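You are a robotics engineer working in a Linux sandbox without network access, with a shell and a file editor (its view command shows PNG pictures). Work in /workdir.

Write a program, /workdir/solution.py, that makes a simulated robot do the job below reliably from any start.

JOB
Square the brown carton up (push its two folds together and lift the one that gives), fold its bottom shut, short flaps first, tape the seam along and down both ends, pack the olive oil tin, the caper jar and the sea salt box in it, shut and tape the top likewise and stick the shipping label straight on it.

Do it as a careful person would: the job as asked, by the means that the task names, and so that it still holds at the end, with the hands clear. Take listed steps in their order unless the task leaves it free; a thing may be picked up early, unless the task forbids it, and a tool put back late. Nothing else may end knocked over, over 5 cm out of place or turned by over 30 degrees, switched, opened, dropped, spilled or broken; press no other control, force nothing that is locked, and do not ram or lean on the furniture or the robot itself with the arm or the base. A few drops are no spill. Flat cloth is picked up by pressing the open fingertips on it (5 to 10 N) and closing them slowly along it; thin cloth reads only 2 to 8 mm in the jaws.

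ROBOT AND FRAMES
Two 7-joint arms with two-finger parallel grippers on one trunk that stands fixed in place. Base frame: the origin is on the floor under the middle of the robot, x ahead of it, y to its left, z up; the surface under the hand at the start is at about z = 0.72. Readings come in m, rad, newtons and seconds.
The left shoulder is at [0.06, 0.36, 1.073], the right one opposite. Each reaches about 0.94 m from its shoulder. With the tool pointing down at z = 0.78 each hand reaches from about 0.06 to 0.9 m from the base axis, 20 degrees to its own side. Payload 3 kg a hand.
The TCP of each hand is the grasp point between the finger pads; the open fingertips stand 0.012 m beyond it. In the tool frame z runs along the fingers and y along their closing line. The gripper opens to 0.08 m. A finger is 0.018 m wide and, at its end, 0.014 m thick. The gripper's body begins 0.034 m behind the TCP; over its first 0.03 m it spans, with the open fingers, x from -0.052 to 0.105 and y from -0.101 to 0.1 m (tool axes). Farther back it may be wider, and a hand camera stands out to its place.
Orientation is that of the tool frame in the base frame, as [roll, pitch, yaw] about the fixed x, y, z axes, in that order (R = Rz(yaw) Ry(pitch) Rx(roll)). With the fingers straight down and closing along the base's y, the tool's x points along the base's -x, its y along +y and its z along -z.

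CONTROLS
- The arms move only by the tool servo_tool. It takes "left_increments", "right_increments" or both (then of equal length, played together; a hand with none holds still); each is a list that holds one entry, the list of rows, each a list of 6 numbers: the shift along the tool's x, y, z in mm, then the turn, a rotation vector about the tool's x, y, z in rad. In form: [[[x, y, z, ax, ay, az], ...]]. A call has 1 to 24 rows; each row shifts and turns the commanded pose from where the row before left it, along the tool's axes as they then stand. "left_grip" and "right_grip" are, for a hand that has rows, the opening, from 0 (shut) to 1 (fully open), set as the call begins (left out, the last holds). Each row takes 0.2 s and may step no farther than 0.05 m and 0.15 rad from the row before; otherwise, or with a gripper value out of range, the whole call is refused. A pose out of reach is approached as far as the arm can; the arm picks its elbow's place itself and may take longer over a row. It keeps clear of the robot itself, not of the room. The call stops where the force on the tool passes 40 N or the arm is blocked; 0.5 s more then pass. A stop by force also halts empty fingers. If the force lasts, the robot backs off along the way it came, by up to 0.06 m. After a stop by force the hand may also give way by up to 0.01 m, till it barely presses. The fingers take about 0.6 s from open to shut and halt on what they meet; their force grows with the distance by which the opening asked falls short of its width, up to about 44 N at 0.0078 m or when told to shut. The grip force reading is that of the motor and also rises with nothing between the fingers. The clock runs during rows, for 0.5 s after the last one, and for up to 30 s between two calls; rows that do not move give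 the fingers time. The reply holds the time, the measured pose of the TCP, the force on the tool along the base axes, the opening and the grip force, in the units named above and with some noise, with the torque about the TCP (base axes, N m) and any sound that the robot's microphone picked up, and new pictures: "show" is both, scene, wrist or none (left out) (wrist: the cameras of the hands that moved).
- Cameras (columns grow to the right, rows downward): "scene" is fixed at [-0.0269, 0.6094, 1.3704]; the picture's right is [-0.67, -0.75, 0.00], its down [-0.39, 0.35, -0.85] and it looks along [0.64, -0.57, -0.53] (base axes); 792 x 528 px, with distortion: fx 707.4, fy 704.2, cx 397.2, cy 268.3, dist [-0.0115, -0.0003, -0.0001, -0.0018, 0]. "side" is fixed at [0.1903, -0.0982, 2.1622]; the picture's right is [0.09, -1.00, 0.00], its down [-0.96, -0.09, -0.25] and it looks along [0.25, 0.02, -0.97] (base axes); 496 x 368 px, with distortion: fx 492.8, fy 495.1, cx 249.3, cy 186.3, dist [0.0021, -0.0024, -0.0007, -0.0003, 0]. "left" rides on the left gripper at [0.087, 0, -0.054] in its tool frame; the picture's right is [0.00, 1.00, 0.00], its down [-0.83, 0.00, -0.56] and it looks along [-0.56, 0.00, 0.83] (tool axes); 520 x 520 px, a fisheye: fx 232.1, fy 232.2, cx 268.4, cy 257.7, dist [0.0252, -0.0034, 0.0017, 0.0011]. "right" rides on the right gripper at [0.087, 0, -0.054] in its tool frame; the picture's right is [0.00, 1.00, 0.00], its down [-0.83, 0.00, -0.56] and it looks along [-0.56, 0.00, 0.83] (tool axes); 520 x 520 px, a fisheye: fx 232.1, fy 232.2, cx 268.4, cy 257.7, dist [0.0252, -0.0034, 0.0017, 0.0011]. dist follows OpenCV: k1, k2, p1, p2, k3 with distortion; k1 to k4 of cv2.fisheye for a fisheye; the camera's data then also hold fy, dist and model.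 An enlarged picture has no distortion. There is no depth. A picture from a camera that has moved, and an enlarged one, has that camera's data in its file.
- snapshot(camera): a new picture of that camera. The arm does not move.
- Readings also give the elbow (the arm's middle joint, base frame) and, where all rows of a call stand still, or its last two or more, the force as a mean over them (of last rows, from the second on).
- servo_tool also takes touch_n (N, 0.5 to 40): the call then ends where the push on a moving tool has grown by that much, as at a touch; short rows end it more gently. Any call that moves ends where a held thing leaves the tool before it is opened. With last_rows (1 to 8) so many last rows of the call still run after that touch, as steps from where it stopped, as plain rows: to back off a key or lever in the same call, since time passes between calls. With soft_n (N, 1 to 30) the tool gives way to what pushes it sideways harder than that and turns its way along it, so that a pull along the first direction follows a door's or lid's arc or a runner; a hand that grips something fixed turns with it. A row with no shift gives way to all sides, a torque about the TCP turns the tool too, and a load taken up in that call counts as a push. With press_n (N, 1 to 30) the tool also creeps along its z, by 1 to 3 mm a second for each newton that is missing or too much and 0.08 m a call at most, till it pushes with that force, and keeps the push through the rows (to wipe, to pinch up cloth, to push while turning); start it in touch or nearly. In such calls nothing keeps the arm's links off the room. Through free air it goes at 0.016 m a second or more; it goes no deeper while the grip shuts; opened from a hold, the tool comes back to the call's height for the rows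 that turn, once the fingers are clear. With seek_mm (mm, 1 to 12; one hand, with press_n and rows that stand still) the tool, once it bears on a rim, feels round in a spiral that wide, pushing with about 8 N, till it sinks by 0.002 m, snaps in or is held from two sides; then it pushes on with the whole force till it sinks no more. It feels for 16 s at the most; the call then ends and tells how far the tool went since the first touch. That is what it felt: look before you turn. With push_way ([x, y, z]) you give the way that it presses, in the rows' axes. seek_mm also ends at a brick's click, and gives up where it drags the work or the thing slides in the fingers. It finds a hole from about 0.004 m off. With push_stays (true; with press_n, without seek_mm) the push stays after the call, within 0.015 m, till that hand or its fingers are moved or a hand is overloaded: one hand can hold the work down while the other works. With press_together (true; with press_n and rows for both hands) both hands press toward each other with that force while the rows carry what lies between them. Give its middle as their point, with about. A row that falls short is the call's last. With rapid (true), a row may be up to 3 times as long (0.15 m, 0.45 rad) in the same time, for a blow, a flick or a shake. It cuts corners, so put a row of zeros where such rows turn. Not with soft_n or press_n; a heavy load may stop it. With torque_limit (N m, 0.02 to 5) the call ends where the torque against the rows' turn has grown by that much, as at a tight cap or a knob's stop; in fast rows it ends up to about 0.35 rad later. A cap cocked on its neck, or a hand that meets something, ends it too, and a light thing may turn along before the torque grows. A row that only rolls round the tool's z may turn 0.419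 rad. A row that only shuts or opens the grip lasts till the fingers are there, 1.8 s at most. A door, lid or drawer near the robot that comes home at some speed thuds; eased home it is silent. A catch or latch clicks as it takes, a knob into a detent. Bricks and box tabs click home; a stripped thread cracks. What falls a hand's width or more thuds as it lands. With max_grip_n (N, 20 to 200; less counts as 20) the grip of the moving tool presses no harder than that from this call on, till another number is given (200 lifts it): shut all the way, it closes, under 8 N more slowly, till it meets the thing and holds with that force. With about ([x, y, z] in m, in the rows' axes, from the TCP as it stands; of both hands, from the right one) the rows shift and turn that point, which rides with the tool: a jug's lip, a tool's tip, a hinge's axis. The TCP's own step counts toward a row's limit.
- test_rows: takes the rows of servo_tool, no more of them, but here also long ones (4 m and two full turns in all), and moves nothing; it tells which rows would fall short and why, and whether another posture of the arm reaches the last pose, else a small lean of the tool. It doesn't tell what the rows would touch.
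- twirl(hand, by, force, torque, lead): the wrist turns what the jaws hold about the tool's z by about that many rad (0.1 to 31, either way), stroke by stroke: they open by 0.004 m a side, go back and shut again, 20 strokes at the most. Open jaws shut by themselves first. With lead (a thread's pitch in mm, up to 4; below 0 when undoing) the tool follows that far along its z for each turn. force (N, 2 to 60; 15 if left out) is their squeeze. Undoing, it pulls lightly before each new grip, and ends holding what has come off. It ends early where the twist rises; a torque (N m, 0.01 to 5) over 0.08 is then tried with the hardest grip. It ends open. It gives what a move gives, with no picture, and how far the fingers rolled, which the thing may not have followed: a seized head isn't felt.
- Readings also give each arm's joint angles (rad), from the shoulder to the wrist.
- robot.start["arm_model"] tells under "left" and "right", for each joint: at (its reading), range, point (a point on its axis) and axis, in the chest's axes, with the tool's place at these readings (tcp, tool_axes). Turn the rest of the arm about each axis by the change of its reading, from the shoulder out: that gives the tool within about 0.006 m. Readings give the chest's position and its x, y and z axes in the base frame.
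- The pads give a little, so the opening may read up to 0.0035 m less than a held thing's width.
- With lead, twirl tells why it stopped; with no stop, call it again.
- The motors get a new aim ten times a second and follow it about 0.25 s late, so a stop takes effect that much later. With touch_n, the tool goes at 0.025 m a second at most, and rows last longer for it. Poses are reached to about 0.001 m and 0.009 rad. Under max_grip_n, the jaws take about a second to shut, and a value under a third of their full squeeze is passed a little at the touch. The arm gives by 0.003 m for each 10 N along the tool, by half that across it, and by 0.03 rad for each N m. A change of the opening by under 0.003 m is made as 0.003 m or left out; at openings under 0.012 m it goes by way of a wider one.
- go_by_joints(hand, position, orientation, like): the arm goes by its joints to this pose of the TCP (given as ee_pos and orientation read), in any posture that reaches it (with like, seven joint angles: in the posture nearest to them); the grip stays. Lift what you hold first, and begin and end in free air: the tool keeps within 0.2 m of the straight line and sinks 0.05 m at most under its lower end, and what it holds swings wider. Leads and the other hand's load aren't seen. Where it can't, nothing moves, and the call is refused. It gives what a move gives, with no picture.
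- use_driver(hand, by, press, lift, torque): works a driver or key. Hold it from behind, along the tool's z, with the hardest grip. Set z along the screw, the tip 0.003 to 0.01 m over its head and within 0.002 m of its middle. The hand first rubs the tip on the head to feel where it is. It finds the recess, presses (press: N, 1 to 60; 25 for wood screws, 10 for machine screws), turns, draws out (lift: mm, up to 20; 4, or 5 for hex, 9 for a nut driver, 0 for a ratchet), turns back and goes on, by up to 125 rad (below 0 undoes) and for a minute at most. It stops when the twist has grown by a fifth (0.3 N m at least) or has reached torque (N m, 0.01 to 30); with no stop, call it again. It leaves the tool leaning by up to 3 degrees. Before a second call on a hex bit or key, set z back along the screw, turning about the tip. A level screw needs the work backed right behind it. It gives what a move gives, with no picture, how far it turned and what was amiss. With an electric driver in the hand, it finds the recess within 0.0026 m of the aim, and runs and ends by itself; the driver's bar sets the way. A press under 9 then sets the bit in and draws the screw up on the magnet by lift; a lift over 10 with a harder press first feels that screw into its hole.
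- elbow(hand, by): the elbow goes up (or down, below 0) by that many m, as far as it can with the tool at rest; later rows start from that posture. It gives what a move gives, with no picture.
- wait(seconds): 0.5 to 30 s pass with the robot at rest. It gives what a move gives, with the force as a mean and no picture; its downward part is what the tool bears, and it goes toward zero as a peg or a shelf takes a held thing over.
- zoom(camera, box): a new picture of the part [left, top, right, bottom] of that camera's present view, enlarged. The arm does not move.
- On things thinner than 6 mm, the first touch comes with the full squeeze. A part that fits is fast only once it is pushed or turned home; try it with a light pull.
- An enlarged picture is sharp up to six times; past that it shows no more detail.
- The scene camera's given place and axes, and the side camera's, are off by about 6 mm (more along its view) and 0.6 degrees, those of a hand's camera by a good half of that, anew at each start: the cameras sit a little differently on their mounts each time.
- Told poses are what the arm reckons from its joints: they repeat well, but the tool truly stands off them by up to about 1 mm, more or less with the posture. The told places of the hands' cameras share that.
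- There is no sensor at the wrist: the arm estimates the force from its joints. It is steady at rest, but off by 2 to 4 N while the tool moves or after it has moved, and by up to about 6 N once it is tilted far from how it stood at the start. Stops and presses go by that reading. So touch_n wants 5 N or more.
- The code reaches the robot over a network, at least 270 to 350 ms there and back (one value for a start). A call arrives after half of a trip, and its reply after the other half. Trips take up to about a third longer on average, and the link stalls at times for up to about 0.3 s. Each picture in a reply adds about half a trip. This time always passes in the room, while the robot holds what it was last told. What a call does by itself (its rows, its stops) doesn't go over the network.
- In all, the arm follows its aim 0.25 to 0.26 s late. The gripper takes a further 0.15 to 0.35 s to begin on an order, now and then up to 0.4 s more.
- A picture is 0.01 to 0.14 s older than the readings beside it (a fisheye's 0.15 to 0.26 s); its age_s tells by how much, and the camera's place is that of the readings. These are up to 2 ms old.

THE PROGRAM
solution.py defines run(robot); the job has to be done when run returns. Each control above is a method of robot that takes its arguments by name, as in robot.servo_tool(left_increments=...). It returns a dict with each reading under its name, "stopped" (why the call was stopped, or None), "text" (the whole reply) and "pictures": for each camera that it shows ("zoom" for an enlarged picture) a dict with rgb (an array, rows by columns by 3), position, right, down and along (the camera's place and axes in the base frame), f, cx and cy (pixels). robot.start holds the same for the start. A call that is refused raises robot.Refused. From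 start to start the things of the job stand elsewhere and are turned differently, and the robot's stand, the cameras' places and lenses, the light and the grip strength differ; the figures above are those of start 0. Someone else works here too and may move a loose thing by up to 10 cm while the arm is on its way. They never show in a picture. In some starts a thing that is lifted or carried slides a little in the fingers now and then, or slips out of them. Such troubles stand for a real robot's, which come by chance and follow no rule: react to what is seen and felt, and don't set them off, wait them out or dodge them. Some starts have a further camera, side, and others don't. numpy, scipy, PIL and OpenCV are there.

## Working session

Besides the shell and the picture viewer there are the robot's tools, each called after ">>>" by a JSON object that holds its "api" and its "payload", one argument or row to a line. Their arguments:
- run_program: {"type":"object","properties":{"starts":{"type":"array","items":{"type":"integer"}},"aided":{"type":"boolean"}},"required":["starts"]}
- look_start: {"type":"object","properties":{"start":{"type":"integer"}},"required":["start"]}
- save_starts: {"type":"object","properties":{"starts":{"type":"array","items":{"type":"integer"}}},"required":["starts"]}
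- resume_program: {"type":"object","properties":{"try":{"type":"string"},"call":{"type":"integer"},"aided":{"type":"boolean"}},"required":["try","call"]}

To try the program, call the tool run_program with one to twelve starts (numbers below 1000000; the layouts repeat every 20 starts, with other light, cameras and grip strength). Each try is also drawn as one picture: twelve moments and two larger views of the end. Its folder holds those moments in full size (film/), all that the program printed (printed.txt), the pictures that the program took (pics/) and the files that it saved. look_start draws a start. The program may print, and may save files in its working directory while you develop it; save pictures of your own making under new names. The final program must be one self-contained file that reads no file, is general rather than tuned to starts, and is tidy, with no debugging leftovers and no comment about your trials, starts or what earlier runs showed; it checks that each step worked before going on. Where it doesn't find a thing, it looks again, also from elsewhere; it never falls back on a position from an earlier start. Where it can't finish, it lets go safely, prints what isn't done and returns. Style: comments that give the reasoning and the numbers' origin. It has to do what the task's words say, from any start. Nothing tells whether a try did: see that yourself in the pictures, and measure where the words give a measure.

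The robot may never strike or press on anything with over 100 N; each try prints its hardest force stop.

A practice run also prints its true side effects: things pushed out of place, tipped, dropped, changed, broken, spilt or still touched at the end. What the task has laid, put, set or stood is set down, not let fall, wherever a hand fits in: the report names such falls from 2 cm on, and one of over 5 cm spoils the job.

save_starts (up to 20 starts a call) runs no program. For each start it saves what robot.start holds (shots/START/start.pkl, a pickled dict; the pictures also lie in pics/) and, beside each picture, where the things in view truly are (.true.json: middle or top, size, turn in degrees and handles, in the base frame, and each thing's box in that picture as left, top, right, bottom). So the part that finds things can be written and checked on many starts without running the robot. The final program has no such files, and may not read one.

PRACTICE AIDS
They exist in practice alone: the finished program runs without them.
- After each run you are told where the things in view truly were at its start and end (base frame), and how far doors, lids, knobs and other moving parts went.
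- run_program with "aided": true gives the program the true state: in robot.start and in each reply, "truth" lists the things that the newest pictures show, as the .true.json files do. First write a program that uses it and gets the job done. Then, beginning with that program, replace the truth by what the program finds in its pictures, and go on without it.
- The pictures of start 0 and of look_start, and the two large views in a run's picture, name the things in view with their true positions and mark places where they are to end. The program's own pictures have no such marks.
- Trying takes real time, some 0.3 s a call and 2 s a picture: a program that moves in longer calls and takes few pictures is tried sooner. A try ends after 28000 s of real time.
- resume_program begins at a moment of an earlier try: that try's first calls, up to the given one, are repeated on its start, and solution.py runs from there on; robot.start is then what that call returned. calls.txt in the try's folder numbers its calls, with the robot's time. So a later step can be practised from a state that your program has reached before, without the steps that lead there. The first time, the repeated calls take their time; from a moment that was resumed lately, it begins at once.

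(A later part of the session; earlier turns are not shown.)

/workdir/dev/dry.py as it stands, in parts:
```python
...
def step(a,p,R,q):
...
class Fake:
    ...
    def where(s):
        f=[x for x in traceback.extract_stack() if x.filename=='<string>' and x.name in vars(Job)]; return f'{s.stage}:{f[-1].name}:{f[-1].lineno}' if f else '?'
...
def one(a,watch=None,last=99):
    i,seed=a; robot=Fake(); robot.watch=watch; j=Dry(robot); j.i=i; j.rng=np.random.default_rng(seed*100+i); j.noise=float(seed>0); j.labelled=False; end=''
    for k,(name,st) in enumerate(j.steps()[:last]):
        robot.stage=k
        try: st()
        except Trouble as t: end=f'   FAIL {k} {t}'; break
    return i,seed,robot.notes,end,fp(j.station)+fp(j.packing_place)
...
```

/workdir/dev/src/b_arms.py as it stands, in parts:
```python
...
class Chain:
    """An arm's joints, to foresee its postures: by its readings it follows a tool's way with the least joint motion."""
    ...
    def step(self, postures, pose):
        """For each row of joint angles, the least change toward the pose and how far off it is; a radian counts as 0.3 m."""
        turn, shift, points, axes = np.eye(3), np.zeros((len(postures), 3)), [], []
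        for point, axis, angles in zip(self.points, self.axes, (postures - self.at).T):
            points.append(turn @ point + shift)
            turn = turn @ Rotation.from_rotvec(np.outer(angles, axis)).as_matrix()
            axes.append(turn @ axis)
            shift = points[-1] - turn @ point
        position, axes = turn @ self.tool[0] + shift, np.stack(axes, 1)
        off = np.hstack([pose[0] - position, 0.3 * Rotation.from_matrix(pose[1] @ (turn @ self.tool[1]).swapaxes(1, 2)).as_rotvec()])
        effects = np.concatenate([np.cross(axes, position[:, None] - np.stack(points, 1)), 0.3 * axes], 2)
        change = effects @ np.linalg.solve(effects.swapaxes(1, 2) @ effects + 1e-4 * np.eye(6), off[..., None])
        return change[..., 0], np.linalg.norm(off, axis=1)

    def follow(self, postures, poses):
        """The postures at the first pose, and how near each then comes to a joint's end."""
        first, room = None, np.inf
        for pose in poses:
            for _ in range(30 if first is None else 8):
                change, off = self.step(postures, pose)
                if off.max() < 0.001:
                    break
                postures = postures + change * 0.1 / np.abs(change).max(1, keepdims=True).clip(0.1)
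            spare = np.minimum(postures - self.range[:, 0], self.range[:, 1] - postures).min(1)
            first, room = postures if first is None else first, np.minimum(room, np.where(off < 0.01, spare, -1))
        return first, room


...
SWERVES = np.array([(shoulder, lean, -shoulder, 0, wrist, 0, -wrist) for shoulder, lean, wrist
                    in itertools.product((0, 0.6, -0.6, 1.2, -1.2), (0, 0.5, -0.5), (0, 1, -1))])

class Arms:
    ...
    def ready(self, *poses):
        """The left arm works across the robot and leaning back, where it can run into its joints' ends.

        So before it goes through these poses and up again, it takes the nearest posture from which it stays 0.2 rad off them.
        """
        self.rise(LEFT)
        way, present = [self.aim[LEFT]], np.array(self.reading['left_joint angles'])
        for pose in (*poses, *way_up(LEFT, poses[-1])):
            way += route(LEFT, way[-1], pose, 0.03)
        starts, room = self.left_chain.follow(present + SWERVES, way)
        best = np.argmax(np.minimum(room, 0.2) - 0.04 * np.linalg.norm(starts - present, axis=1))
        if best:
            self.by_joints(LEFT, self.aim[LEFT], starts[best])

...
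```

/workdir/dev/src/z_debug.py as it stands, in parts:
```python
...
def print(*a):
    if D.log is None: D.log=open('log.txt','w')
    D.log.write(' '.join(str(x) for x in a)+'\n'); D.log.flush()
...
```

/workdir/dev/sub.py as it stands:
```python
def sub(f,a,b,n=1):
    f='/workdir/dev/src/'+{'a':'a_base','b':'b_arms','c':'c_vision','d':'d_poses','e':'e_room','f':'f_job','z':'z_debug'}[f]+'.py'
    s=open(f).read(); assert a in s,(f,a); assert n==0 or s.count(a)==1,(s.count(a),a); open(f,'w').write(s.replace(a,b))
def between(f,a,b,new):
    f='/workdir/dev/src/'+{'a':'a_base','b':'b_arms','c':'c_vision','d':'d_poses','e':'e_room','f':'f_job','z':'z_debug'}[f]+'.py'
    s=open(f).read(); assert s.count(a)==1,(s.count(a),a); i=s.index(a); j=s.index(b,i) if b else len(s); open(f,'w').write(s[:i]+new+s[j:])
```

```bash
cd /workdir/dev; cat > d2.py <<'EOF'
import sys
import dry
from dry import *
np.set_printoptions(linewidth=200,suppress=True,precision=2)
F=Chain.follow
def follow(self,postures,poses):
    t=time.process_time(); s,r=F(self,postures,poses); present=postures[0]
    b=np.argmax(np.minimum(r,0.2)-0.04*np.linalg.norm(s-present,axis=1))
    f=[x for x in traceback.extract_stack() if x.filename=='<string>' and x.name in vars(Job)]
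    print(f[-1].name,len(poses),'%.1fs'%(time.process_time()-t),'now %.2f best %.2f max %.2f'%(r[0],r[b],r.max()),present,s[b] if b else '')
    return s,r
Chain.follow=follow
for i in sys.argv[1:]:
    i,seed,notes,end,st=one((int(i),0)); print(i,st,end)
    for k,v in notes.items(): print('  ',k,'%.0f'%v[0],v[1])
EOF
python d2.py 0 9
```

```text
tip_over 57 0.1s now -0.25 best 0.29 max 0.33 [ 0.92 -0.14 -0.03  2.16 -0.    1.13 -0.68] [ 1.29 -0.16 -0.39  2.16 -0.06  1.13 -0.63]
fold_bottom_short 45 0.1s now 0.08 best 0.20 max 0.42 [ 0.84 -0.29  0.02  2.33  0.05  0.78 -0.12] [ 0.39 -0.32  0.44  2.33  0.24  0.8  -0.26]
shut_and_tape 95 0.1s now 0.34 best 0.34 max 0.38 [ 0.84 -0.29  0.02  2.33  0.05  0.78 -0.12] 
nudge 35 0.1s now 0.38 best 0.38 max 0.52 [ 0.64 -0.03 -0.11  2.08  0.38  0.96 -1.3 ] 
lay_on_end 53 0.1s now 0.43 best 0.43 max 0.43 [ 0.84 -0.29  0.02  2.33  0.05  0.78 -0.12] 
tip_over 71 0.1s now -0.15 best 0.25 max 0.29 [ 0.91 -0.18 -0.04  2.2  -0.01  1.12 -0.7 ] [ 1.23 -0.19 -0.35  2.2  -0.07  1.13 -0.65]
take 56 0.1s now 0.41 best 0.41 max 0.48 [ 0.46 -0.68 -0.01  2.63 -0.01  1.2   0.01] 
take 67 0.1s now 0.76 best 0.76 max 0.78 [ 0.24  0.35  0.03  1.52 -0.01  1.27  0.01] 
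take 57 0.1s now 1.01 best 1.01 max 1.01 [ 0.27 -0.03  0.07  2.03  0.    1.14 -0.  ] 
unsplay 28 0.1s now -0.52 best 0.22 max 0.44 [ 0.84 -0.29  0.02  2.34  0.05  0.78 -0.12] [ 0.94 -0.29 -0.07  2.34  0.01  0.78 -0.1 ]
shut_and_tape 101 0.2s now 0.17 best 0.19 max 0.42 [ 0.84 -0.29  0.02  2.33  0.05  0.78 -0.12] [ 0.94 -0.29 -0.07  2.33  0.01  0.78 -0.1 ]
take_label 69 0.2s now 0.73 best 0.73 max 0.74 [ 0.38  0.58  0.03  1.16 -0.01  1.4   0.01] 
stick_label 32 0.0s now 1.00 best 1.00 max 1.03 [ 1.05  0.23  0.09  1.7  -0.36  1.34  0.4 ] 
0 (460,-133,42)(460,-133,42) 
   ('12:unsplay:2016', 'l limit') 4 j7 [ 0.6  0.4  0.1  2.4 -2.2 -0.   2. ]
   ('14:roll_tape:2164', 'l limit') 2 j1 [ 2.8 -0.8 -2.1  2.3 -2.   0.5  1.5]
   ('14:roll_tape:2165', 'l limit') 0 j1 [ 2.9 -0.8 -2.1  2.2 -2.1  0.5  1.5]
   ('14:roll_tape:2180', 'l limit') 2 j1 [ 2.8 -0.8 -2.   2.3 -2.   0.5  1.5]
take 48 0.1s now 0.65 best 0.65 max 0.67 [ 1.12 -0.22 -0.23  2.24 -0.06  1.12  0.04] 
tip_over 60 0.2s now 0.27 best 0.27 max 0.54 [ 0.66  0.02  0.3   1.97 -0.01  1.15 -0.6 ] 
fold_bottom_short 45 0.1s now 0.31 best 0.31 max 0.62 [ 0.95 -0.09 -0.01  2.13  0.01  0.79 -0.03] 
shut_and_tape 96 0.1s now 0.46 best 0.46 max 0.55 [ 0.95 -0.09 -0.01  2.13  0.01  0.79 -0.03] 
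nudge 36 0.1s now 0.48 best 0.48 max 0.72 [ 0.58  0.16  0.04  1.84  0.36  1.   -1.25] 
lay_on_end 55 0.1s now 0.70 best 0.70 max 0.71 [ 0.95 -0.09 -0.01  2.13  0.01  0.79 -0.03] 
take 48 0.1s now 0.50 best 0.50 max 0.54 [ 0.95 -0.34 -0.05  2.36 -0.02  1.12  0.02] 
tip_over 71 0.1s now -0.22 best 0.31 max 0.52 [ 0.65 -0.01  0.3   2.01  0.    1.15 -0.62] [ 0.91 -0.01  0.04  2.01  0.    1.15 -0.62]
take 59 0.1s now 0.65 best 0.65 max 0.67 [ 0.66 -0.37 -0.04  2.38 -0.02  1.13  0.01] 
take 52 0.1s now 0.38 best 0.38 max 0.46 [ 0.89 -0.48 -0.03  2.48 -0.01  1.14  0.01] 
take 55 0.1s now 0.83 best 0.83 max 0.83 [ 0.46  0.22  0.03  1.7  -0.01  1.22  0.01] 
unsplay 28 0.1s now 0.41 best 0.41 max 0.58 [ 0.97 -0.14 -0.    2.19 -0.    0.78  0.01] 
shut_and_tape 101 0.1s now -0.65 best 0.25 max 0.57 [ 0.97 -0.14 -0.    2.18 -0.    0.79  0.01] [ 1.06 -0.14 -0.09  2.18 -0.02  0.79  0.02]
nudge 35 0.0s now 0.68 best 0.68 max 0.69 [ 0.96 -0.12  0.01  2.23 -0.    0.72  0.01] 
take_label 64 0.1s now -1.00 best -1.00 max -1.00 [ 0.66  0.71  0.03  0.96 -0.02  1.48  0.01] 
stick_label 32 0.1s now -1.00 best -1.00 max -1.00 [ 1.36  0.91 -0.46  0.7   0.01  1.56 -0.03] [ 1.34  0.99 -0.48  0.55  0.05  1.63 -0.03]
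9 (472,-206,38)(449,-203,42) 
   ('7:hover:1649', 'l limit') 3 j2 [-0.6 -1.7  2.   2.3  0.9 -0.4 -0.5]
   ('7:tip_over:1877', 'l limit') 4 j2 [-0.6 -1.7  2.   2.3  0.8 -0.4 -0.5]
   ('7:pinch_flap:1851', 'l limit') 5 j2 [-0.8 -1.7  2.   2.2  0.8 -0.5 -0.5]
   ('7:tip_over:1880', 'l limit') 4 j6 [-0.8 -1.4  1.8  2.3  0.6 -0.5 -0.6]
   ('15:lay_label:2232', 'l SHORT') -14 j2 [ 1.3  1.3 -0.4  0.6 -0.6  1.4  0.2]
   ('15:lay_label:2233', 'l SHORT') -18 j2 [ 1.5  1.4 -0.9  0.6 -0.1  1.4  0.2]
   ('15:lay_label:2234', 'l SHORT') -11 j2 [ 1.4  1.4 -0.6  0.6  0.   1.3  0.1]
   ('15:lay_label:2235', 'l SHORT') -14 j2 [ 1.4  1.4 -0.6  0.6  0.   1.3  0.1]
   ('15:lay_label:2236', 'l SHORT') -16 j2 [ 1.4  1.3 -0.6  0.6  0.   1.3  0.1]
   ('15:stick_label:2246', 'l SHORT') -10 j4 [ 1.4  1.  -0.4  0.7  0.   1.5 -0. ]
   ('15:stick_label:2246', 'REFUSED') 0 [ 0.42 -0.33  1.1 ]
   ('15:stick_label:2248', 'l SHORT') -18 j4 [ 1.   1.3 -0.   0.5  0.   1.3 -1.7]
   ('15:stick_label:2249', 'l SHORT') -18 j2 [ 0.9  1.3 -0.   0.5  0.   1.3 -1.7]
   ('15:stick_label:2250', 'l SHORT') -19 j2 [ 0.9  1.3 -0.   0.5  0.   1.3 -1.7]
   ('15:stick_label:2251', 'l SHORT') -18 j2 [ 0.9  1.3 -0.   0.5  0.   1.3 -1.7]
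   ('15:views_round:1572', 'l SHORT') -8 j4 [ 1.   1.  -0.   0.6  0.   1.6 -1.6]
```

```bash
cd /workdir/dev; cat > w2.py <<'EOF'
from sub import *
sub('b',"""in itertools.product((0, 0.6, -0.6, 1.2, -1.2), (0, 0.5, -0.5), (0, 1, -1))])""","""in itertools.product(sorted(np.linspace(-1.6, 1.6, 17), key=abs), (0, 0.5, -0.5), (0, 1, -1))])""")
sub('b',"""        best = np.argmax(np.minimum(room, 0.2) - 0.04 * np.linalg.norm(starts - present, axis=1))
""","""        # Small differences grow where two axes line up, so a posture is only as good as the worst within 0.25 rad of it.
        apart = np.linalg.norm(starts - starts[:, None], axis=2)
        best = np.argmax(np.where(apart < 0.25, room, 0.2).clip(-0.3, 0.2).min(1) - 0.04 * apart[0])
""")
EOF
python w2.py; python - <<'EOF'
s=open('/workdir/dev/d2.py').read()
s=s.replace("b=np.argmax(np.minimum(r,0.2)-0.04*np.linalg.norm(s-present,axis=1))","ap=np.linalg.norm(s-s[:,None],axis=2); r=np.where(ap<0.25,r,9).min(1); b=np.argmax(r.clip(-.3,.2)-0.04*ap[0])")
open('/workdir/dev/d2.py','w').write(s)
EOF
python d2.py 0 ; time python dry.py "[0]" 2>&1 | cut -c1-220
```

```text
tip_over 57 0.3s now -0.33 best 0.26 max 0.33 [ 0.92 -0.14 -0.03  2.16 -0.    1.13 -0.68] [ 1.36 -0.16 -0.45  2.16 -0.08  1.13 -0.62]
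fold_bottom_short 45 0.2s now 0.04 best 0.21 max 0.56 [ 0.84 -0.29  0.02  2.33  0.05  0.78 -0.12] [ 0.23 -0.35  0.6   2.32  0.33  0.82 -0.32]
shut_and_tape 95 0.3s now 0.31 best 0.31 max 0.35 [ 0.84 -0.29  0.02  2.33  0.05  0.78 -0.12] 
nudge 35 0.1s now 0.38 best 0.38 max 0.52 [ 0.64 -0.03 -0.11  2.08  0.38  0.96 -1.3 ] 
lay_on_end 53 0.2s now 0.07 best 0.43 max 0.43 [ 0.84 -0.29  0.02  2.33  0.05  0.78 -0.12] [ 0.75 -0.29  0.11  2.33  0.09  0.79 -0.15]
tip_over 71 0.2s now -0.22 best 0.25 max 0.28 [ 0.91 -0.18 -0.04  2.2  -0.01  1.12 -0.7 ] [ 1.37 -0.21 -0.48  2.2  -0.1   1.13 -0.62]
take 56 0.2s now 0.41 best 0.41 max 0.47 [ 0.46 -0.68 -0.01  2.63 -0.01  1.2   0.01] 
take 67 0.2s now 0.73 best 0.73 max 0.77 [ 0.24  0.35  0.03  1.52 -0.01  1.27  0.01] 
take 57 0.2s now 1.01 best 1.01 max 1.01 [ 0.27 -0.03  0.07  2.03  0.    1.14 -0.  ] 
unsplay 28 0.1s now -0.53 best 0.22 max 0.43 [ 0.84 -0.29  0.02  2.34  0.05  0.78 -0.12] [ 1.05 -0.29 -0.18  2.34 -0.03  0.78 -0.06]
shut_and_tape 101 0.4s now -0.96 best 0.19 max 0.19 [ 0.84 -0.29  0.02  2.33  0.05  0.78 -0.12] [ 1.05 -0.29 -0.18  2.33 -0.04  0.78 -0.06]
take_label 69 0.4s now 0.65 best 0.65 max 0.71 [ 0.38  0.58  0.03  1.16 -0.01  1.4   0.01] 
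stick_label 32 0.1s now 1.01 best 1.01 max 1.01 [ 0.83  0.24  0.33  1.7  -0.42  1.36  0.44] 
0 (460,-133,42)(460,-133,42) 
1:square:1842 r limit 18/0:1 8/0:3 7/0:5 n=3 j4 [ 0.  -0.1 -0.1  3.   0.1  0.2 -1.5]
1:square:1843 r limit 18/0:0 8/0:3 7/0:4 n=3 j4 [-0.  -0.2 -0.1  3.  -0.1  0.3 -1.4]
1:square:1845 r limit 18/0:0 8/0:0 7/0:4 17/0:5 n=4 j4 [ 0.  -0.4 -0.3  3.  -0.2  0.5 -1.4]
1:views_round:1574 r limit 8/0:6 n=1 j4 [ 0.2 -0.7  0.   3.   0.   0.8 -1.1]
1:hover:1651 r limit 18/0:2 10/0:5 n=2 j4 [ 0.1 -0.1 -0.1  3.   0.5  0.3 -1.8]
1:slide_flat:1815 gap 15/0:9 n=1 cheek/cheek
1:slide_flat:1817 gap 15/0:9 n=1 cheek/cheek
1:slide_flat:1818 gap 15/0:5 n=1 cheek/cheek
1:slide_flat:1819 gap 15/0:5 n=1 cheek/cheek
1:views_round:1574 gap 15/0:9 n=1 cheek/cheek
1:square:1836 r limit 18/0:6 n=1 j4 [ 0.2 -0.  -0.1  3.   0.7  0.2 -2. ]
2:hover:1651 l limit 1/0:0 15/0:1 n=2 j2 [-0.6 -1.7  2.2  2.   1.5 -0.5 -1.1]
2:tip_over:1879 l limit 1/0:0 15/0:1 n=2 j2 [-0.7 -1.7  2.2  2.   1.5 -0.5 -1.1]
2:pinch_flap:1853 l limit 1/0:0 15/0:1 n=2 j2 [-0.8 -1.7  2.2  2.   1.3 -0.6 -1. ]
2:tip_over:1882 l limit 1/0:0 18/0:0 15/0:1 n=3 j6 [-0.7 -1.4  2.   2.3  0.9 -0.6 -0.8]
2:tip_over:1884 l limit 18/0:0 n=1 j3 [-2.1 -0.7  2.9  1.5  0.6  0.9 -1.2]
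2:tip_over:1886 l limit 18/0:0 n=1 j3 [-2.1 -0.7  2.9  1.5  0.6  0.9 -1.2]
2:tip_over:1887 l limit 18/0:1 n=1 j3 [-2.1 -0.7  2.9  1.5  0.6  0.9 -1.2]
2:views_round:1574 l limit 18/0:4 n=1 j3 [-2.1 -0.6  2.8  1.4  0.5  1.  -1.2]
6:nudge:1910 l limit 4/0:3 n=1 j3 [-1.9 -0.3  2.8  2.5 -0.1 -0.2  0.3]
6:nudge:1911 l limit 4/0:0 n=1 j3 [-2.3 -0.5  2.9  2.  -2.  -0.6  1.3]
6:nudge:1911 l SHORT 4/0:-36 n=1 j3 [-2.6 -0.6  2.9  1.8 -2.3 -0.6  1.4]
6:nudge:1912 l SHORT 4/0:-36 n=1 j3 [-2.7 -0.6  2.9  1.9 -2.2 -0.6  1.3]
6:views_round:1574 l SHORT 4/0:-90 n=1 j3 [-2.5 -0.1  2.9  2.  -2.5 -0.6  1.8]
7:hover:1651 l limit 15/0:0 18/0:0 14/0:3 1/0:3 3/0:3 9/0:3 11/0:3 n=8 j2 [-0.6 -1.7  2.   2.3  0.8 -0.4 -0.4]
7:tip_over:1879 l limit 15/0:1 18/0:1 1/0:4 3/0:4 9/0:4 11/0:4 13/0:4 n=8 j2 [-0.7 -1.7  2.   2.3  0.8 -0.4 -0.4]
7:pinch_flap:1853 l limit 15/0:2 18/0:4 1/0:5 3/0:5 9/0:5 11/0:5 13/0:5 n=8 j2 [-0.8 -1.7  1.9  2.2  0.7 -0.5 -0.4]
7:tip_over:1882 l limit 1/0:4 3/0:4 9/0:4 11/0:4 13/0:4 15/0:5 14/0:6 n=7 j6 [-0.8 -1.4  1.8  2.3  0.6 -0.5 -0.6]
9:take:1717 l limit 8/0:5 n=1 j4 [ 0.9 -0.8 -0.3  3.  -0.2  1.   0.2]
12:unsplay:2020 l limit 0/0:1 n=1 j6 [ 1.7  0.6 -1.1  2.1 -1.9 -0.6  2.1]
12:unsplay:2020 l SHORT 0/0:-10 n=1 j6 [ 1.6  0.7 -1.   2.  -1.8 -0.6  2.1]
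12:unsplay:2021 l SHORT 0/0:-10 n=1 j6 [ 1.6  0.7 -1.   2.  -1.8 -0.6  2.1]
12:unsplay:2021 l limit 0/0:1 n=1 j6 [ 1.7  0.6 -1.1  2.1 -1.9 -0.6  2.1]
12:views_round:1574 l SHORT 0/0:-83 n=1 j6 [ 2.4  0.4 -1.8  2.2 -2.1 -0.6  2.1]
13:fold_top_short:2033 gap 16/0:4 18/0:6 n=2 cheek/sh
13:fold_top_short:2034 gap 16/0:4 18/0:5 n=2 cheek/sh
13:fold_top_short:2035 gap 16/0:4 18/0:5 n=2 cheek/sh
14:seek:1588 jgap 18/0:2 14/0:9 n=2 hand/hand
15:lay_label:2234 l SHORT 9/0:-14 n=1 j2 [ 1.3  1.3 -0.4  0.6 -0.6  1.4  0.2]
15:lay_label:2235 l SHORT 9/0:-18 n=1 j2 [ 1.5  1.4 -0.9  0.6 -0.1  1.4  0.2]
15:lay_label:2236 l SHORT 9/0:-11 n=1 j2 [ 1.4  1.4 -0.6  0.6  0.   1.3  0.1]
15:lay_label:2237 l SHORT 9/0:-14 n=1 j2 [ 1.4  1.4 -0.6  0.6  0.   1.3  0.1]
15:lay_label:2238 l SHORT 9/0:-16 n=1 j2 [ 1.4  1.3 -0.6  0.6  0.   1.3  0.1]
15:stick_label:2248 l SHORT 9/0:-10 n=1 j4 [ 1.4  1.  -0.4  0.7  0.   1.5 -0. ]
15:stick_label:2250 l SHORT 9/0:-18 n=1 j4 [ 1.   1.3 -0.   0.5  0.   1.3 -1.7]
15:stick_label:2251 l SHORT 9/0:-18 n=1 j2 [ 0.9  1.3 -0.   0.5  0.   1.3 -1.7]
15:stick_label:2252 l SHORT 9/0:-19 n=1 j2 [ 0.9  1.3 -0.   0.5  0.   1.3 -1.7]
15:stick_label:2253 l SHORT 9/0:-18 n=1 j2 [ 0.9  1.3 -0.   0.5  0.   1.3 -1.7]
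15:views_round:1574 l SHORT 9/0:-8 n=1 j4 [ 1.   1.  -0.   0.6  0.   1.6 -1.6]
15:lay_label:2238 gap 16/0:5 n=1 cheek/sh
real	4m29.620s
user	8m43.830s
sys	0m1.804s
```

```bash
cd /workdir/dev; grep -n "def ready" -A18 src/b_arms.py; grep -n "SWERVES = " -A2 src/b_arms.py; python d2.py 4 0 2>&1 | cut -c1-200
```

```text
238:    def ready(self, *poses):
239-        """The left arm works across the robot and leaning back, where it can run into its joints' ends.
240-
241-        So before it goes through these poses and up again, it takes the nearest posture from which it stays 0.2 rad off them.
242-        """
243-        self.rise(LEFT)
244-        way, present = [self.aim[LEFT]], np.array(self.reading['left_joint angles'])
245-        for pose in (*poses, *way_up(LEFT, poses[-1])):
246-            way += route(LEFT, way[-1], pose, 0.03)
247-        starts, room = self.left_chain.follow(present + SWERVES, way)
248-        # Small differences grow where two axes line up, so a posture is only as good as the worst within 0.25 rad of it.
249-        apart = np.linalg.norm(starts - starts[:, None], axis=2)
250-        best = np.argmax(np.where(apart < 0.25, room, 0.2).clip(-0.3, 0.2).min(1) - 0.04 * apart[0])
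251-        if best:
252-            self.by_joints(LEFT, self.aim[LEFT], starts[best])
253-
254-    def park(self, hand):
255-        """Out of the other arm's way."""
256-        self.ease(hand, (vec(0.45, 0.25, CLEAR), down(-60)) if hand == LEFT else (vec(0.45, -0.65, CLEAR), down(20)))
114:SWERVES = np.array([(shoulder, lean, -shoulder, 0, wrist, 0, -wrist) for shoulder, lean, wrist
115-                    in itertools.product(sorted(np.linspace(-1.6, 1.6, 17), key=abs), (0, 0.5, -0.5), (0, 1, -1))])
116-
tip_over 56 0.3s now -0.35 best 0.25 max 0.33 [ 0.96 -0.15 -0.07  2.17 -0.01  1.13 -0.68] [ 1.37 -0.17 -0.47  2.17 -0.09  1.13 -0.62]
fold_bottom_short 45 0.2s now 0.02 best 0.21 max 0.54 [ 0.91 -0.29 -0.02  2.34  0.02  0.78 -0.09] [ 0.24 -0.36  0.61  2.33  0.33  0.82 -0.31]
shut_and_tape 95 0.3s now 0.33 best 0.33 max 0.36 [ 0.91 -0.29 -0.02  2.34  0.02  0.78 -0.09] 
nudge 35 0.1s now -2.10 best 0.37 max 0.52 [ 0.12 -0.06  0.41  2.11  0.41  0.95 -1.28] [ 0.45 -0.06  0.09  2.11  0.38  0.94 -1.27]
lay_on_end 53 0.2s now -0.10 best 0.42 max 0.42 [ 0.91 -0.29 -0.02  2.34  0.02  0.78 -0.09] [ 0.76 -0.3   0.12  2.34  0.08  0.79 -0.13]
tip_over 71 0.2s now -0.18 best 0.30 max 0.34 [ 0.87 -0.17  0.    2.19  0.    1.12 -0.7 ] [ 1.36 -0.19 -0.46  2.19 -0.09  1.13 -0.62]
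take 63 0.2s now 0.47 best 0.47 max 0.52 [ 0.55 -0.6  -0.02  2.57 -0.01  1.17  0.01] 
take 66 0.2s now -0.36 best 0.11 max 0.15 [ 1.09 -1.09 -0.53  2.74 -0.47  1.45  0.48] [ 0.52 -0.94 -0.1   2.77 -0.08  1.31  0.08]
take 54 0.2s now 0.86 best 0.86 max 0.86 [-0.01 -0.17  0.36  2.17  0.06  1.13 -0.05] 
unsplay 28 0.1s now 0.16 best 0.21 max 0.39 [ 0.91 -0.33 -0.01  2.38  0.02  0.78 -0.07] [ 0.78 -0.34  0.12  2.38  0.08  0.78 -0.11]
shut_and_tape 101 0.4s now -0.99 best 0.10 max 0.10 [ 0.91 -0.33 -0.01  2.38  0.02  0.78 -0.07] [ 1.23 -0.35 -0.31  2.38 -0.13  0.79  0.04]
nudge 31 0.1s now 0.47 best 0.47 max 0.56 [ 0.93 -0.31 -0.03  2.43  0.01  0.71 -0.06] 
take_label 64 0.2s now 0.76 best 0.76 max 0.77 [ 0.39  0.27  0.03  1.63 -0.01  1.24  0.01] 
stick_label 32 0.1s now 0.77 best 0.77 max 0.96 [ 0.87  0.65  0.39  1.09 -0.55  1.59  0.46] 
4 (452,-138,43)(437,-133,46) 
tip_over 57 0.3s now -0.33 best 0.26 max 0.33 [ 0.92 -0.14 -0.03  2.16 -0.    1.13 -0.68] [ 1.36 -0.16 -0.45  2.16 -0.08  1.13 -0.62]
fold_bottom_short 45 0.2s now 0.04 best 0.21 max 0.56 [ 0.84 -0.29  0.02  2.33  0.05  0.78 -0.12] [ 0.23 -0.35  0.6   2.32  0.33  0.82 -0.32]
shut_and_tape 95 0.3s now 0.31 best 0.31 max 0.35 [ 0.84 -0.29  0.02  2.33  0.05  0.78 -0.12] 
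nudge 35 0.2s now 0.38 best 0.38 max 0.52 [ 0.64 -0.03 -0.11  2.08  0.38  0.96 -1.3 ] 
lay_on_end 53 0.2s now 0.07 best 0.43 max 0.43 [ 0.84 -0.29  0.02  2.33  0.05  0.78 -0.12] [ 0.75 -0.29  0.11  2.33  0.09  0.79 -0.15]
tip_over 71 0.3s now -0.22 best 0.25 max 0.28 [ 0.91 -0.18 -0.04  2.2  -0.01  1.12 -0.7 ] [ 1.37 -0.21 -0.48  2.2  -0.1   1.13 -0.62]
take 56 0.2s now 0.41 best 0.41 max 0.47 [ 0.46 -0.68 -0.01  2.63 -0.01  1.2   0.01] 
take 67 0.2s now 0.73 best 0.73 max 0.77 [ 0.24  0.35  0.03  1.52 -0.01  1.27  0.01] 
take 57 0.2s now 1.01 best 1.01 max 1.01 [ 0.27 -0.03  0.07  2.03  0.    1.14 -0.  ] 
unsplay 28 0.1s now -0.53 best 0.22 max 0.43 [ 0.84 -0.29  0.02  2.34  0.05  0.78 -0.12] [ 1.05 -0.29 -0.18  2.34 -0.03  0.78 -0.06]
shut_and_tape 101 0.4s now -0.96 best 0.19 max 0.19 [ 0.84 -0.29  0.02  2.33  0.05  0.78 -0.12] [ 1.05 -0.29 -0.18  2.33 -0.04  0.78 -0.06]
take_label 69 0.3s now 0.65 best 0.65 max 0.71 [ 0.38  0.58  0.03  1.16 -0.01  1.4   0.01] 
stick_label 32 0.1s now 1.01 best 1.01 max 1.01 [ 0.83  0.24  0.33  1.7  -0.42  1.36  0.44] 
0 (460,-133,42)(460,-133,42) 
```

```bash
cd /workdir/dev; cat > d3.py <<'EOF'
import sys
import dry
from dry import *
np.set_printoptions(linewidth=200,suppress=True,precision=2)
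i,name=int(sys.argv[1]),sys.argv[2]; last=int(sys.argv[3])
F=Chain.follow
def follow(self,postures,poses):
    s,r=F(self,postures,poses)
    f=[x for x in traceback.extract_stack() if x.filename=='<string>' and x.name in vars(Job)]
    if f[-1].name==name:
        ap=np.linalg.norm(s-s[:,None],axis=2); r2=np.where(ap<0.25,r,9).min(1); b=np.argmax(r2.clip(-.3,.2)-0.04*ap[0])
        o=np.argsort(s[:,0]); print(' '.join('%.1f:%.1f'%(s[k,0],r[k]) for k in o[::3]))
        q=s[b:b+1]
        for k,p in enumerate(poses):
            for _ in range(8):
                c,off=self.step(q,p)
                if off.max()<.001: break
                q=q+c*0.1/np.abs(c).max(1,keepdims=True).clip(.1)
            if k%2==0: print(k,(p[0]*1000).round(),q[0])
    return s,r
Chain.follow=follow
one((i,0),lambda w:name in w or ('hover' in w and w.startswith(str(last-1))),last)
EOF
python d3.py 4 nudge 7; python d3.py 0 unsplay 13
```

```text
6:nudge:1907 l [ 520.   33. 1100.] [ 0.12 -0.06  0.41  2.11  0.41  0.95 -1.28]
-1.9:-2.1 -1.6:-2.1 -1.5:-2.1 -1.3:-2.1 -1.2:-2.1 -1.1:0.5 -1.1:0.5 -1.0:-2.1 -1.0:0.5 -1.0:0.5 -1.0:0.5 -0.9:0.5 -0.8:0.5 -0.8:0.5 -0.7:0.5 -0.6:0.5 -0.5:0.5 -0.4:0.3 -0.4:0.1 -0.3:-0.8 -0.3:-1.2 -0.1:-2.2 -0.1:-2.1 -0.0:-2.1 0.0:-2.1 0.1:-2.1 0.2:-2.1 0.2:-2.1 0.3:0.4 0.4:0.4 0.4:0.4 0.5:0.4 0.6:0.4 0.6:0.4 0.7:0.4 0.8:0.4 0.8:0.4 0.9:0.4 1.0:0.4 1.1:0.4 1.1:0.4 1.2:0.4 1.3:0.4 1.3:0.4 1.4:0.4 1.5:0.4 1.6:0.4 1.7:0.4 1.9:0.4 2.0:0.4 2.1:0.4
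0 [ 520.   33. 1100.] [ 0.45 -0.06  0.09  2.11  0.38  0.94 -1.27]
2 [ 486.   16. 1077.] [ 0.48 -0.12  0.14  2.28  0.39  0.75 -1.05]
4 [ 451.   -2. 1054.] [ 0.51 -0.17  0.22  2.41  0.38  0.56 -0.81]
6 [ 416.  -19. 1031.] [ 0.52 -0.18  0.31  2.53  0.35  0.37 -0.54]
8 [ 381.  -37. 1008.] [ 0.47 -0.17  0.46  2.62  0.25  0.19 -0.19]
10 [370. -52. 973.] [ 0.16 -0.08  0.75  2.65 -0.12  0.03  0.24]
12 [381. -63. 925.] [ 0.11  0.18  0.65  2.45 -1.29  0.07  1.18]
14 [392. -75. 877.] [ 0.21  0.37  0.55  2.31 -1.68  0.13  1.52]
16 [405. -69. 877.] [ 0.16  0.4   0.55  2.32 -1.48  0.04  1.11]
18 [418. -64. 877.] [-0.05  0.47  0.72  2.35 -1.21  0.04  0.61]
20 [432. -59. 877.] [-0.28  0.61  0.93  2.34 -1.09  0.12  0.22]
22 [445. -54. 877.] [-0.44  0.77  1.07  2.32 -1.04  0.24 -0.1 ]
24 [452. -51. 877.] [-0.49  0.85  1.11  2.3  -1.02  0.3  -0.24]
26 [452. -51. 922.] [-0.6   0.82  1.27  2.32 -0.93  0.38 -0.29]
28 [452. -51. 966.] [-0.7   0.82  1.42  2.32 -0.85  0.48 -0.32]
30 [ 452.  -51. 1011.] [-0.78  0.82  1.55  2.31 -0.79  0.58 -0.33]
32 [ 452.  -51. 1055.] [-0.84  0.83  1.67  2.28 -0.73  0.68 -0.35]
34 [ 452.  -51. 1100.] [-0.88  0.83  1.78  2.23 -0.68  0.77 -0.35]
6:hover:1651 l [364. -46. 997.] [ 0.22 -0.19  0.77  2.65  0.27  0.11 -0.06] r [ 539. -231.  997.] [ 0.23  0.11 -0.12  2.11  0.44  1.28 -2.42]
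6:nudge:1909 l [378. -60. 877.] [-1.86 -0.27  2.78  2.6  -0.1  -0.23  0.25] r [ 525. -217.  877.] [ 0.25  0.29 -0.08  2.22  0.54  1.02 -2.54]
6:nudge:1910 l [391. -74. 877.] [-1.92 -0.3   2.83  2.54 -0.12 -0.2   0.26] r [ 512. -203.  877.] [ 0.27  0.27 -0.07  2.25  0.55  0.99 -2.52]
6:nudge:1911 l [452. -51. 877.] [-2.62 -0.58  2.86  1.83 -2.27 -0.58  1.41] r [ 452. -226.  877.] [ 0.29  0.01 -0.05  2.66  1.04  0.6  -2.25]
6:nudge:1912 l [452. -31. 877.] [-2.66 -0.56  2.86  1.89 -2.24 -0.58  1.34] r [ 452. -246.  877.] [ 0.26 -0.   -0.08  2.67  1.    0.62 -2.27]
-1.7:-0.5 -1.0:0.4 -0.5:0.4 -0.4:0.4 -0.4:0.4 -0.3:0.4 -0.2:0.1 -0.1:-1.0 -0.1:-1.0 -0.0:-1.0 0.0:-1.0 0.1:-1.0 0.2:-1.0 0.2:-1.0 0.3:0.3 0.3:0.3 0.4:0.3 0.4:0.3 0.5:0.3 0.5:0.3 0.6:0.3 0.6:0.3 0.7:0.2 0.7:0.2 0.8:0.1 0.8:-0.5 0.9:-0.5 1.0:0.2 1.0:0.3 1.0:0.3 1.1:0.3 1.2:0.3 1.2:0.3 1.3:0.3 1.3:0.3 1.4:0.3 1.4:0.3 1.4:0.3 1.5:0.3 1.6:0.3 1.6:0.3 1.7:0.3 1.8:0.3 1.8:0.3 1.8:0.3 1.9:0.3 2.1:-1.0 2.1:-0.1 2.2:0.0 2.2:0.1 3.1:-1.0
0 [ 392.  -35. 1125.] [ 1.05 -0.29 -0.18  2.34 -0.03  0.78 -0.06]
2 [ 378.  -28. 1075.] [ 1.04 -0.29 -0.16  2.49 -0.06  0.59  0.01]
4 [ 365.  -21. 1025.] [ 1.02 -0.26 -0.13  2.62 -0.1   0.38  0.09]
6 [352. -14. 975.] [ 0.96 -0.18 -0.07  2.73 -0.19  0.16  0.23]
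8 [356. -18. 917.] [ 0.87  0.01 -0.04  2.71 -0.43 -0.02  0.42]
10 [360. -22. 860.] [ 1.3   0.26 -0.55  2.61 -0.86 -0.2   0.84]
12 [376. -40. 846.] [ 1.18  0.34 -0.44  2.52 -0.91 -0.2   0.89]
14 [405. -73. 876.] [ 0.71  0.3   0.07  2.42 -0.79 -0.01  0.73]
16 [403. -70. 886.] [ 0.65  0.27  0.13  2.44 -0.76  0.01  0.69]
18 [387. -52. 903.] [ 0.59  0.17  0.2   2.53 -0.7   0.01  0.64]
20 [387. -52. 947.] [ 0.39  0.04  0.47  2.57 -0.26  0.11  0.27]
22 [387. -52. 991.] [ 0.41 -0.09  0.5   2.56  0.03  0.22  0.05]
24 [ 387.  -52. 1034.] [ 0.45 -0.19  0.47  2.52  0.13  0.35 -0.02]
26 [ 387.  -52. 1078.] [ 0.46 -0.27  0.44  2.47  0.17  0.48 -0.06]
12:hover:1651 l [352. -14. 975.] [ 0.94 -0.18 -0.06  2.73 -0.19  0.16  0.22] r [ 568. -253.  975.] [ 0.22  0.18 -0.13  2.08  0.4   1.19 -2.42]
12:unsplay:2017 l [352. -14. 865.] [ 1.37  0.26 -0.68  2.53 -1.39 -0.21  1.34] r [ 568. -253.  865.] [ 0.21  0.37 -0.1   2.12  0.47  0.97 -2.53]
12:unsplay:2018 l [352. -14. 825.] [ 1.66  0.54 -0.94  2.55 -1.08 -0.46  1.19] r [ 568. -253.  825.] [ 0.21  0.45 -0.09  2.11  0.51  0.91 -2.57]
12:unsplay:2020 l [407. -75. 893.] [ 1.65  0.65 -1.04  2.06 -1.85 -0.57  2.06] r [ 513. -192.  893.] [ 0.3   0.21 -0.05  2.29  0.5   0.92 -2.42]
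12:unsplay:2020 l [420. -89. 891.] [ 1.6   0.68 -0.99  2.01 -1.84 -0.57  2.06] r [ 501. -178.  891.] [ 0.32  0.19 -0.03  2.32  0.52  0.9  -2.4 ]
12:unsplay:2021 l [387. -52. 882.] [ 1.68  0.58 -1.03  2.19 -1.82 -0.5   1.98] r [ 534. -215.  882.] [ 0.27  0.27 -0.07  2.23  0.49  0.94 -2.46]
```

```bash
cd /workdir/dev; cat > w3.py <<'EOF'
from sub import *
sub('b','''"""For each row of joint angles, the least change toward the pose and how far off it is; a radian counts as 0.3 m."""''',
'''"""For each row of joint angles: the least change toward the pose, how far off that is, and the joints' least leverage.

        A radian of the tool's turn counts as 0.3 m.
        """''')
sub('b','''        change = effects @ np.linalg.solve(effects.swapaxes(1, 2) @ effects + 1e-4 * np.eye(6), off[..., None])
        return change[..., 0], np.linalg.norm(off, axis=1)
''','''        square = effects.swapaxes(1, 2) @ effects + 1e-4 * np.eye(6)
        change = effects @ np.linalg.solve(square, off[..., None])
        return change[..., 0], np.linalg.norm(off, axis=1), np.sqrt(np.linalg.eigvalsh(square)[:, 0])
''')
sub('b','''"""The postures at the first pose, and how near each then comes to a joint's end."""''',
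'''"""The postures at the first pose, and how near each then comes to a joint's end or to a dead point."""''')
sub('b',"change, off = self.step(postures, pose)","change, off, leverage = self.step(postures, pose)")
sub('b',"spare = np.minimum(postures - self.range[:, 0], self.range[:, 1] - postures).min(1)","spare = np.hstack([postures - self.range[:, 0], self.range[:, 1] - postures, leverage[:, None] / 0.25]).min(1)")
EOF
python w3.py; sed -i 's/c,off=self.step(q,p)/c,off,lev=self.step(q,p)/; s/print(k,(p\[0\]\*1000).round(),q\[0\])/print(k,(p[0]*1000).round(),q[0],"%.3f"%lev[0])/; s/%.1f:%.1f/%.1f:%.2f/' d3.py; python d3.py 4 nudge 7; python d3.py 0 unsplay 13
```

```text
6:nudge:1911 l [ 520.   33. 1100.] [ 0.12 -0.06  0.41  2.11  0.41  0.95 -1.28]
-1.9:-2.05 -1.6:-2.05 -1.5:-2.05 -1.3:-2.06 -1.2:-2.06 -1.1:0.45 -1.1:0.43 -1.0:-2.06 -1.0:0.38 -1.0:0.36 -1.0:0.35 -0.9:0.25 -0.8:0.25 -0.8:0.25 -0.7:0.25 -0.6:0.20 -0.5:0.14 -0.4:0.11 -0.4:0.09 -0.3:-0.83 -0.3:-1.18 -0.1:-2.16 -0.1:-2.14 -0.0:-2.10 0.0:-2.09 0.1:-2.08 0.2:-2.08 0.2:-2.08 0.3:0.05 0.4:0.07 0.4:0.08 0.5:0.09 0.6:0.09 0.6:0.09 0.7:0.09 0.8:0.08 0.8:0.08 0.9:0.07 1.0:0.06 1.1:0.06 1.1:0.05 1.2:0.05 1.3:0.06 1.3:0.07 1.4:0.08 1.5:0.08 1.6:0.08 1.7:0.08 1.9:0.09 2.0:0.09 2.1:0.08
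0 [ 520.   33. 1100.] [-0.73 -0.17  1.23  2.1   0.56  1.   -1.38] 0.065
2 [ 486.   16. 1077.] [-0.63 -0.34  1.19  2.24  0.76  0.9  -1.3 ] 0.090
4 [ 451.   -2. 1054.] [-0.54 -0.45  1.2   2.36  0.91  0.79 -1.17] 0.106
6 [ 416.  -19. 1031.] [-0.46 -0.54  1.26  2.45  1.06  0.66 -1.01] 0.115
8 [ 381.  -37. 1008.] [-0.4  -0.61  1.35  2.52  1.21  0.53 -0.85] 0.103
10 [370. -52. 973.] [-0.49 -0.58  1.55  2.51  1.34  0.39 -0.82] 0.078
12 [381. -63. 925.] [-0.77 -0.57  1.86  2.43  1.54  0.32 -0.99] 0.065
14 [392. -75. 877.] [-0.96 -0.69  2.04  2.33  1.75  0.35 -1.14] 0.070
16 [405. -69. 877.] [-1.01 -0.67  2.02  2.33  1.72  0.46 -1.33] 0.082
18 [418. -64. 877.] [-1.08 -0.66  2.    2.32  1.69  0.57 -1.51] 0.095
20 [432. -59. 877.] [-1.15 -0.65  2.    2.3   1.65  0.69 -1.68] 0.109
22 [445. -54. 877.] [-1.24 -0.65  2.01  2.27  1.61  0.8  -1.85] 0.123
24 [452. -51. 877.] [-1.28 -0.65  2.01  2.25  1.59  0.86 -1.94] 0.130
26 [452. -51. 922.] [-1.19 -0.56  1.9   2.26  1.46  0.85 -1.85] 0.126
28 [452. -51. 966.] [-1.06 -0.48  1.76  2.27  1.32  0.85 -1.75] 0.105
30 [ 452.  -51. 1011.] [-0.92 -0.43  1.59  2.26  1.2   0.88 -1.65] 0.090
32 [ 452.  -51. 1055.] [-0.78 -0.44  1.41  2.23  1.12  0.95 -1.57] 0.093
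34 [ 452.  -51. 1100.] [-0.7  -0.48  1.28  2.18  1.08  1.05 -1.5 ] 0.103
6:hover:1655 l [364. -46. 997.] [-0.38 -0.64  1.42  2.54  1.29  0.47 -0.76] r [ 539. -231.  997.] [ 0.23  0.11 -0.12  2.11  0.44  1.28 -2.42]
6:nudge:1913 l [378. -60. 877.] [-0.88 -0.69  1.99  2.39  1.8   0.36 -1.17] r [ 525. -217.  877.] [ 0.25  0.29 -0.08  2.22  0.54  1.02 -2.54]
6:nudge:1914 l [391. -74. 877.] [-0.93 -0.72  2.01  2.34  1.76  0.38 -1.13] r [ 512. -203.  877.] [ 0.27  0.27 -0.07  2.25  0.55  0.99 -2.52]
6:nudge:1915 l [452. -51. 877.] [-1.25 -0.69  1.97  2.25  1.61  0.9  -1.93] r [ 452. -226.  877.] [ 0.29  0.01 -0.05  2.66  1.04  0.6  -2.25]
6:nudge:1916 l [452. -31. 877.] [-1.24 -0.67  1.95  2.29  1.61  0.91 -1.97] r [ 452. -246.  877.] [ 0.26 -0.   -0.08  2.67  1.    0.62 -2.27]
-1.7:-0.48 -1.0:0.14 -0.5:0.37 -0.4:0.29 -0.4:0.26 -0.3:0.14 -0.2:0.09 -0.1:-1.00 -0.1:-1.00 -0.0:-1.00 0.0:-1.00 0.1:-1.00 0.2:-1.00 0.2:-1.00 0.3:0.05 0.3:0.05 0.4:0.05 0.4:0.06 0.5:0.06 0.5:0.06 0.6:0.06 0.6:0.07 0.7:0.07 0.7:0.06 0.8:0.05 0.8:-0.52 0.9:-0.52 1.0:0.07 1.0:0.07 1.0:0.07 1.1:0.07 1.2:0.07 1.2:0.07 1.3:0.08 1.3:0.08 1.4:0.08 1.4:0.08 1.4:0.08 1.5:0.08 1.6:0.07 1.6:0.07 1.7:0.07 1.8:0.07 1.8:0.07 1.8:0.07 1.9:0.06 2.1:-1.00 2.1:-0.07 2.2:0.02 2.2:0.07 3.1:-1.00
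0 [ 392.  -35. 1125.] [-0.46 -0.78  1.11  2.27  0.91  1.1  -0.72] 0.140
2 [ 378.  -28. 1075.] [-0.41 -0.81  1.16  2.41  1.02  0.96 -0.74] 0.143
4 [ 365.  -21. 1025.] [-0.38 -0.81  1.26  2.52  1.17  0.81 -0.77] 0.133
6 [352. -14. 975.] [-0.38 -0.77  1.39  2.6   1.35  0.65 -0.83] 0.106
8 [356. -18. 917.] [-0.56 -0.71  1.65  2.57  1.54  0.53 -0.97] 0.087
10 [360. -22. 860.] [-0.77 -0.76  1.89  2.5   1.77  0.5  -1.14] 0.085
12 [376. -40. 846.] [-0.87 -0.82  1.96  2.42  1.79  0.53 -1.14] 0.089
14 [405. -73. 876.] [-0.92 -0.83  1.93  2.31  1.62  0.56 -1.01] 0.095
16 [403. -70. 886.] [-0.89 -0.81  1.9   2.33  1.59  0.56 -0.99] 0.095
18 [387. -52. 903.] [-0.78 -0.74  1.81  2.42  1.55  0.54 -0.98] 0.091
20 [387. -52. 947.] [-0.66 -0.71  1.65  2.44  1.38  0.57 -0.87] 0.099
22 [387. -52. 991.] [-0.55 -0.72  1.48  2.45  1.25  0.65 -0.77] 0.114
24 [ 387.  -52. 1034.] [-0.47 -0.76  1.34  2.43  1.15  0.75 -0.7 ] 0.128
26 [ 387.  -52. 1078.] [-0.43 -0.8   1.22  2.39  1.07  0.85 -0.65] 0.137
12:hover:1655 l [352. -14. 975.] [-0.38 -0.78  1.39  2.6   1.36  0.66 -0.83] r [ 568. -253.  975.] [ 0.22  0.18 -0.13  2.08  0.4   1.19 -2.42]
12:unsplay:2021 l [352. -14. 865.] [-0.71 -0.77  1.85  2.54  1.78  0.52 -1.13] r [ 568. -253.  865.] [ 0.21  0.37 -0.1   2.12  0.47  0.97 -2.53]
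12:unsplay:2022 l [352. -14. 825.] [-0.81 -0.86  1.97  2.5   1.94  0.55 -1.22] r [ 568. -253.  825.] [ 0.21  0.45 -0.09  2.11  0.51  0.91 -2.57]
12:unsplay:2024 l [407. -75. 893.] [-0.88 -0.84  1.86  2.32  1.58  0.6  -0.97] r [ 513. -192.  893.] [ 0.3   0.21 -0.05  2.29  0.5   0.92 -2.42]
12:unsplay:2024 l [420. -89. 891.] [-0.94 -0.87  1.89  2.26  1.57  0.62 -0.95] r [ 501. -178.  891.] [ 0.32  0.19 -0.03  2.32  0.52  0.9  -2.4 ]
12:unsplay:2025 l [387. -52. 882.] [-0.82 -0.81  1.86  2.4   1.65  0.56 -1.03] r [ 534. -215.  882.] [ 0.27  0.27 -0.07  2.23  0.49  0.94 -2.46]
```

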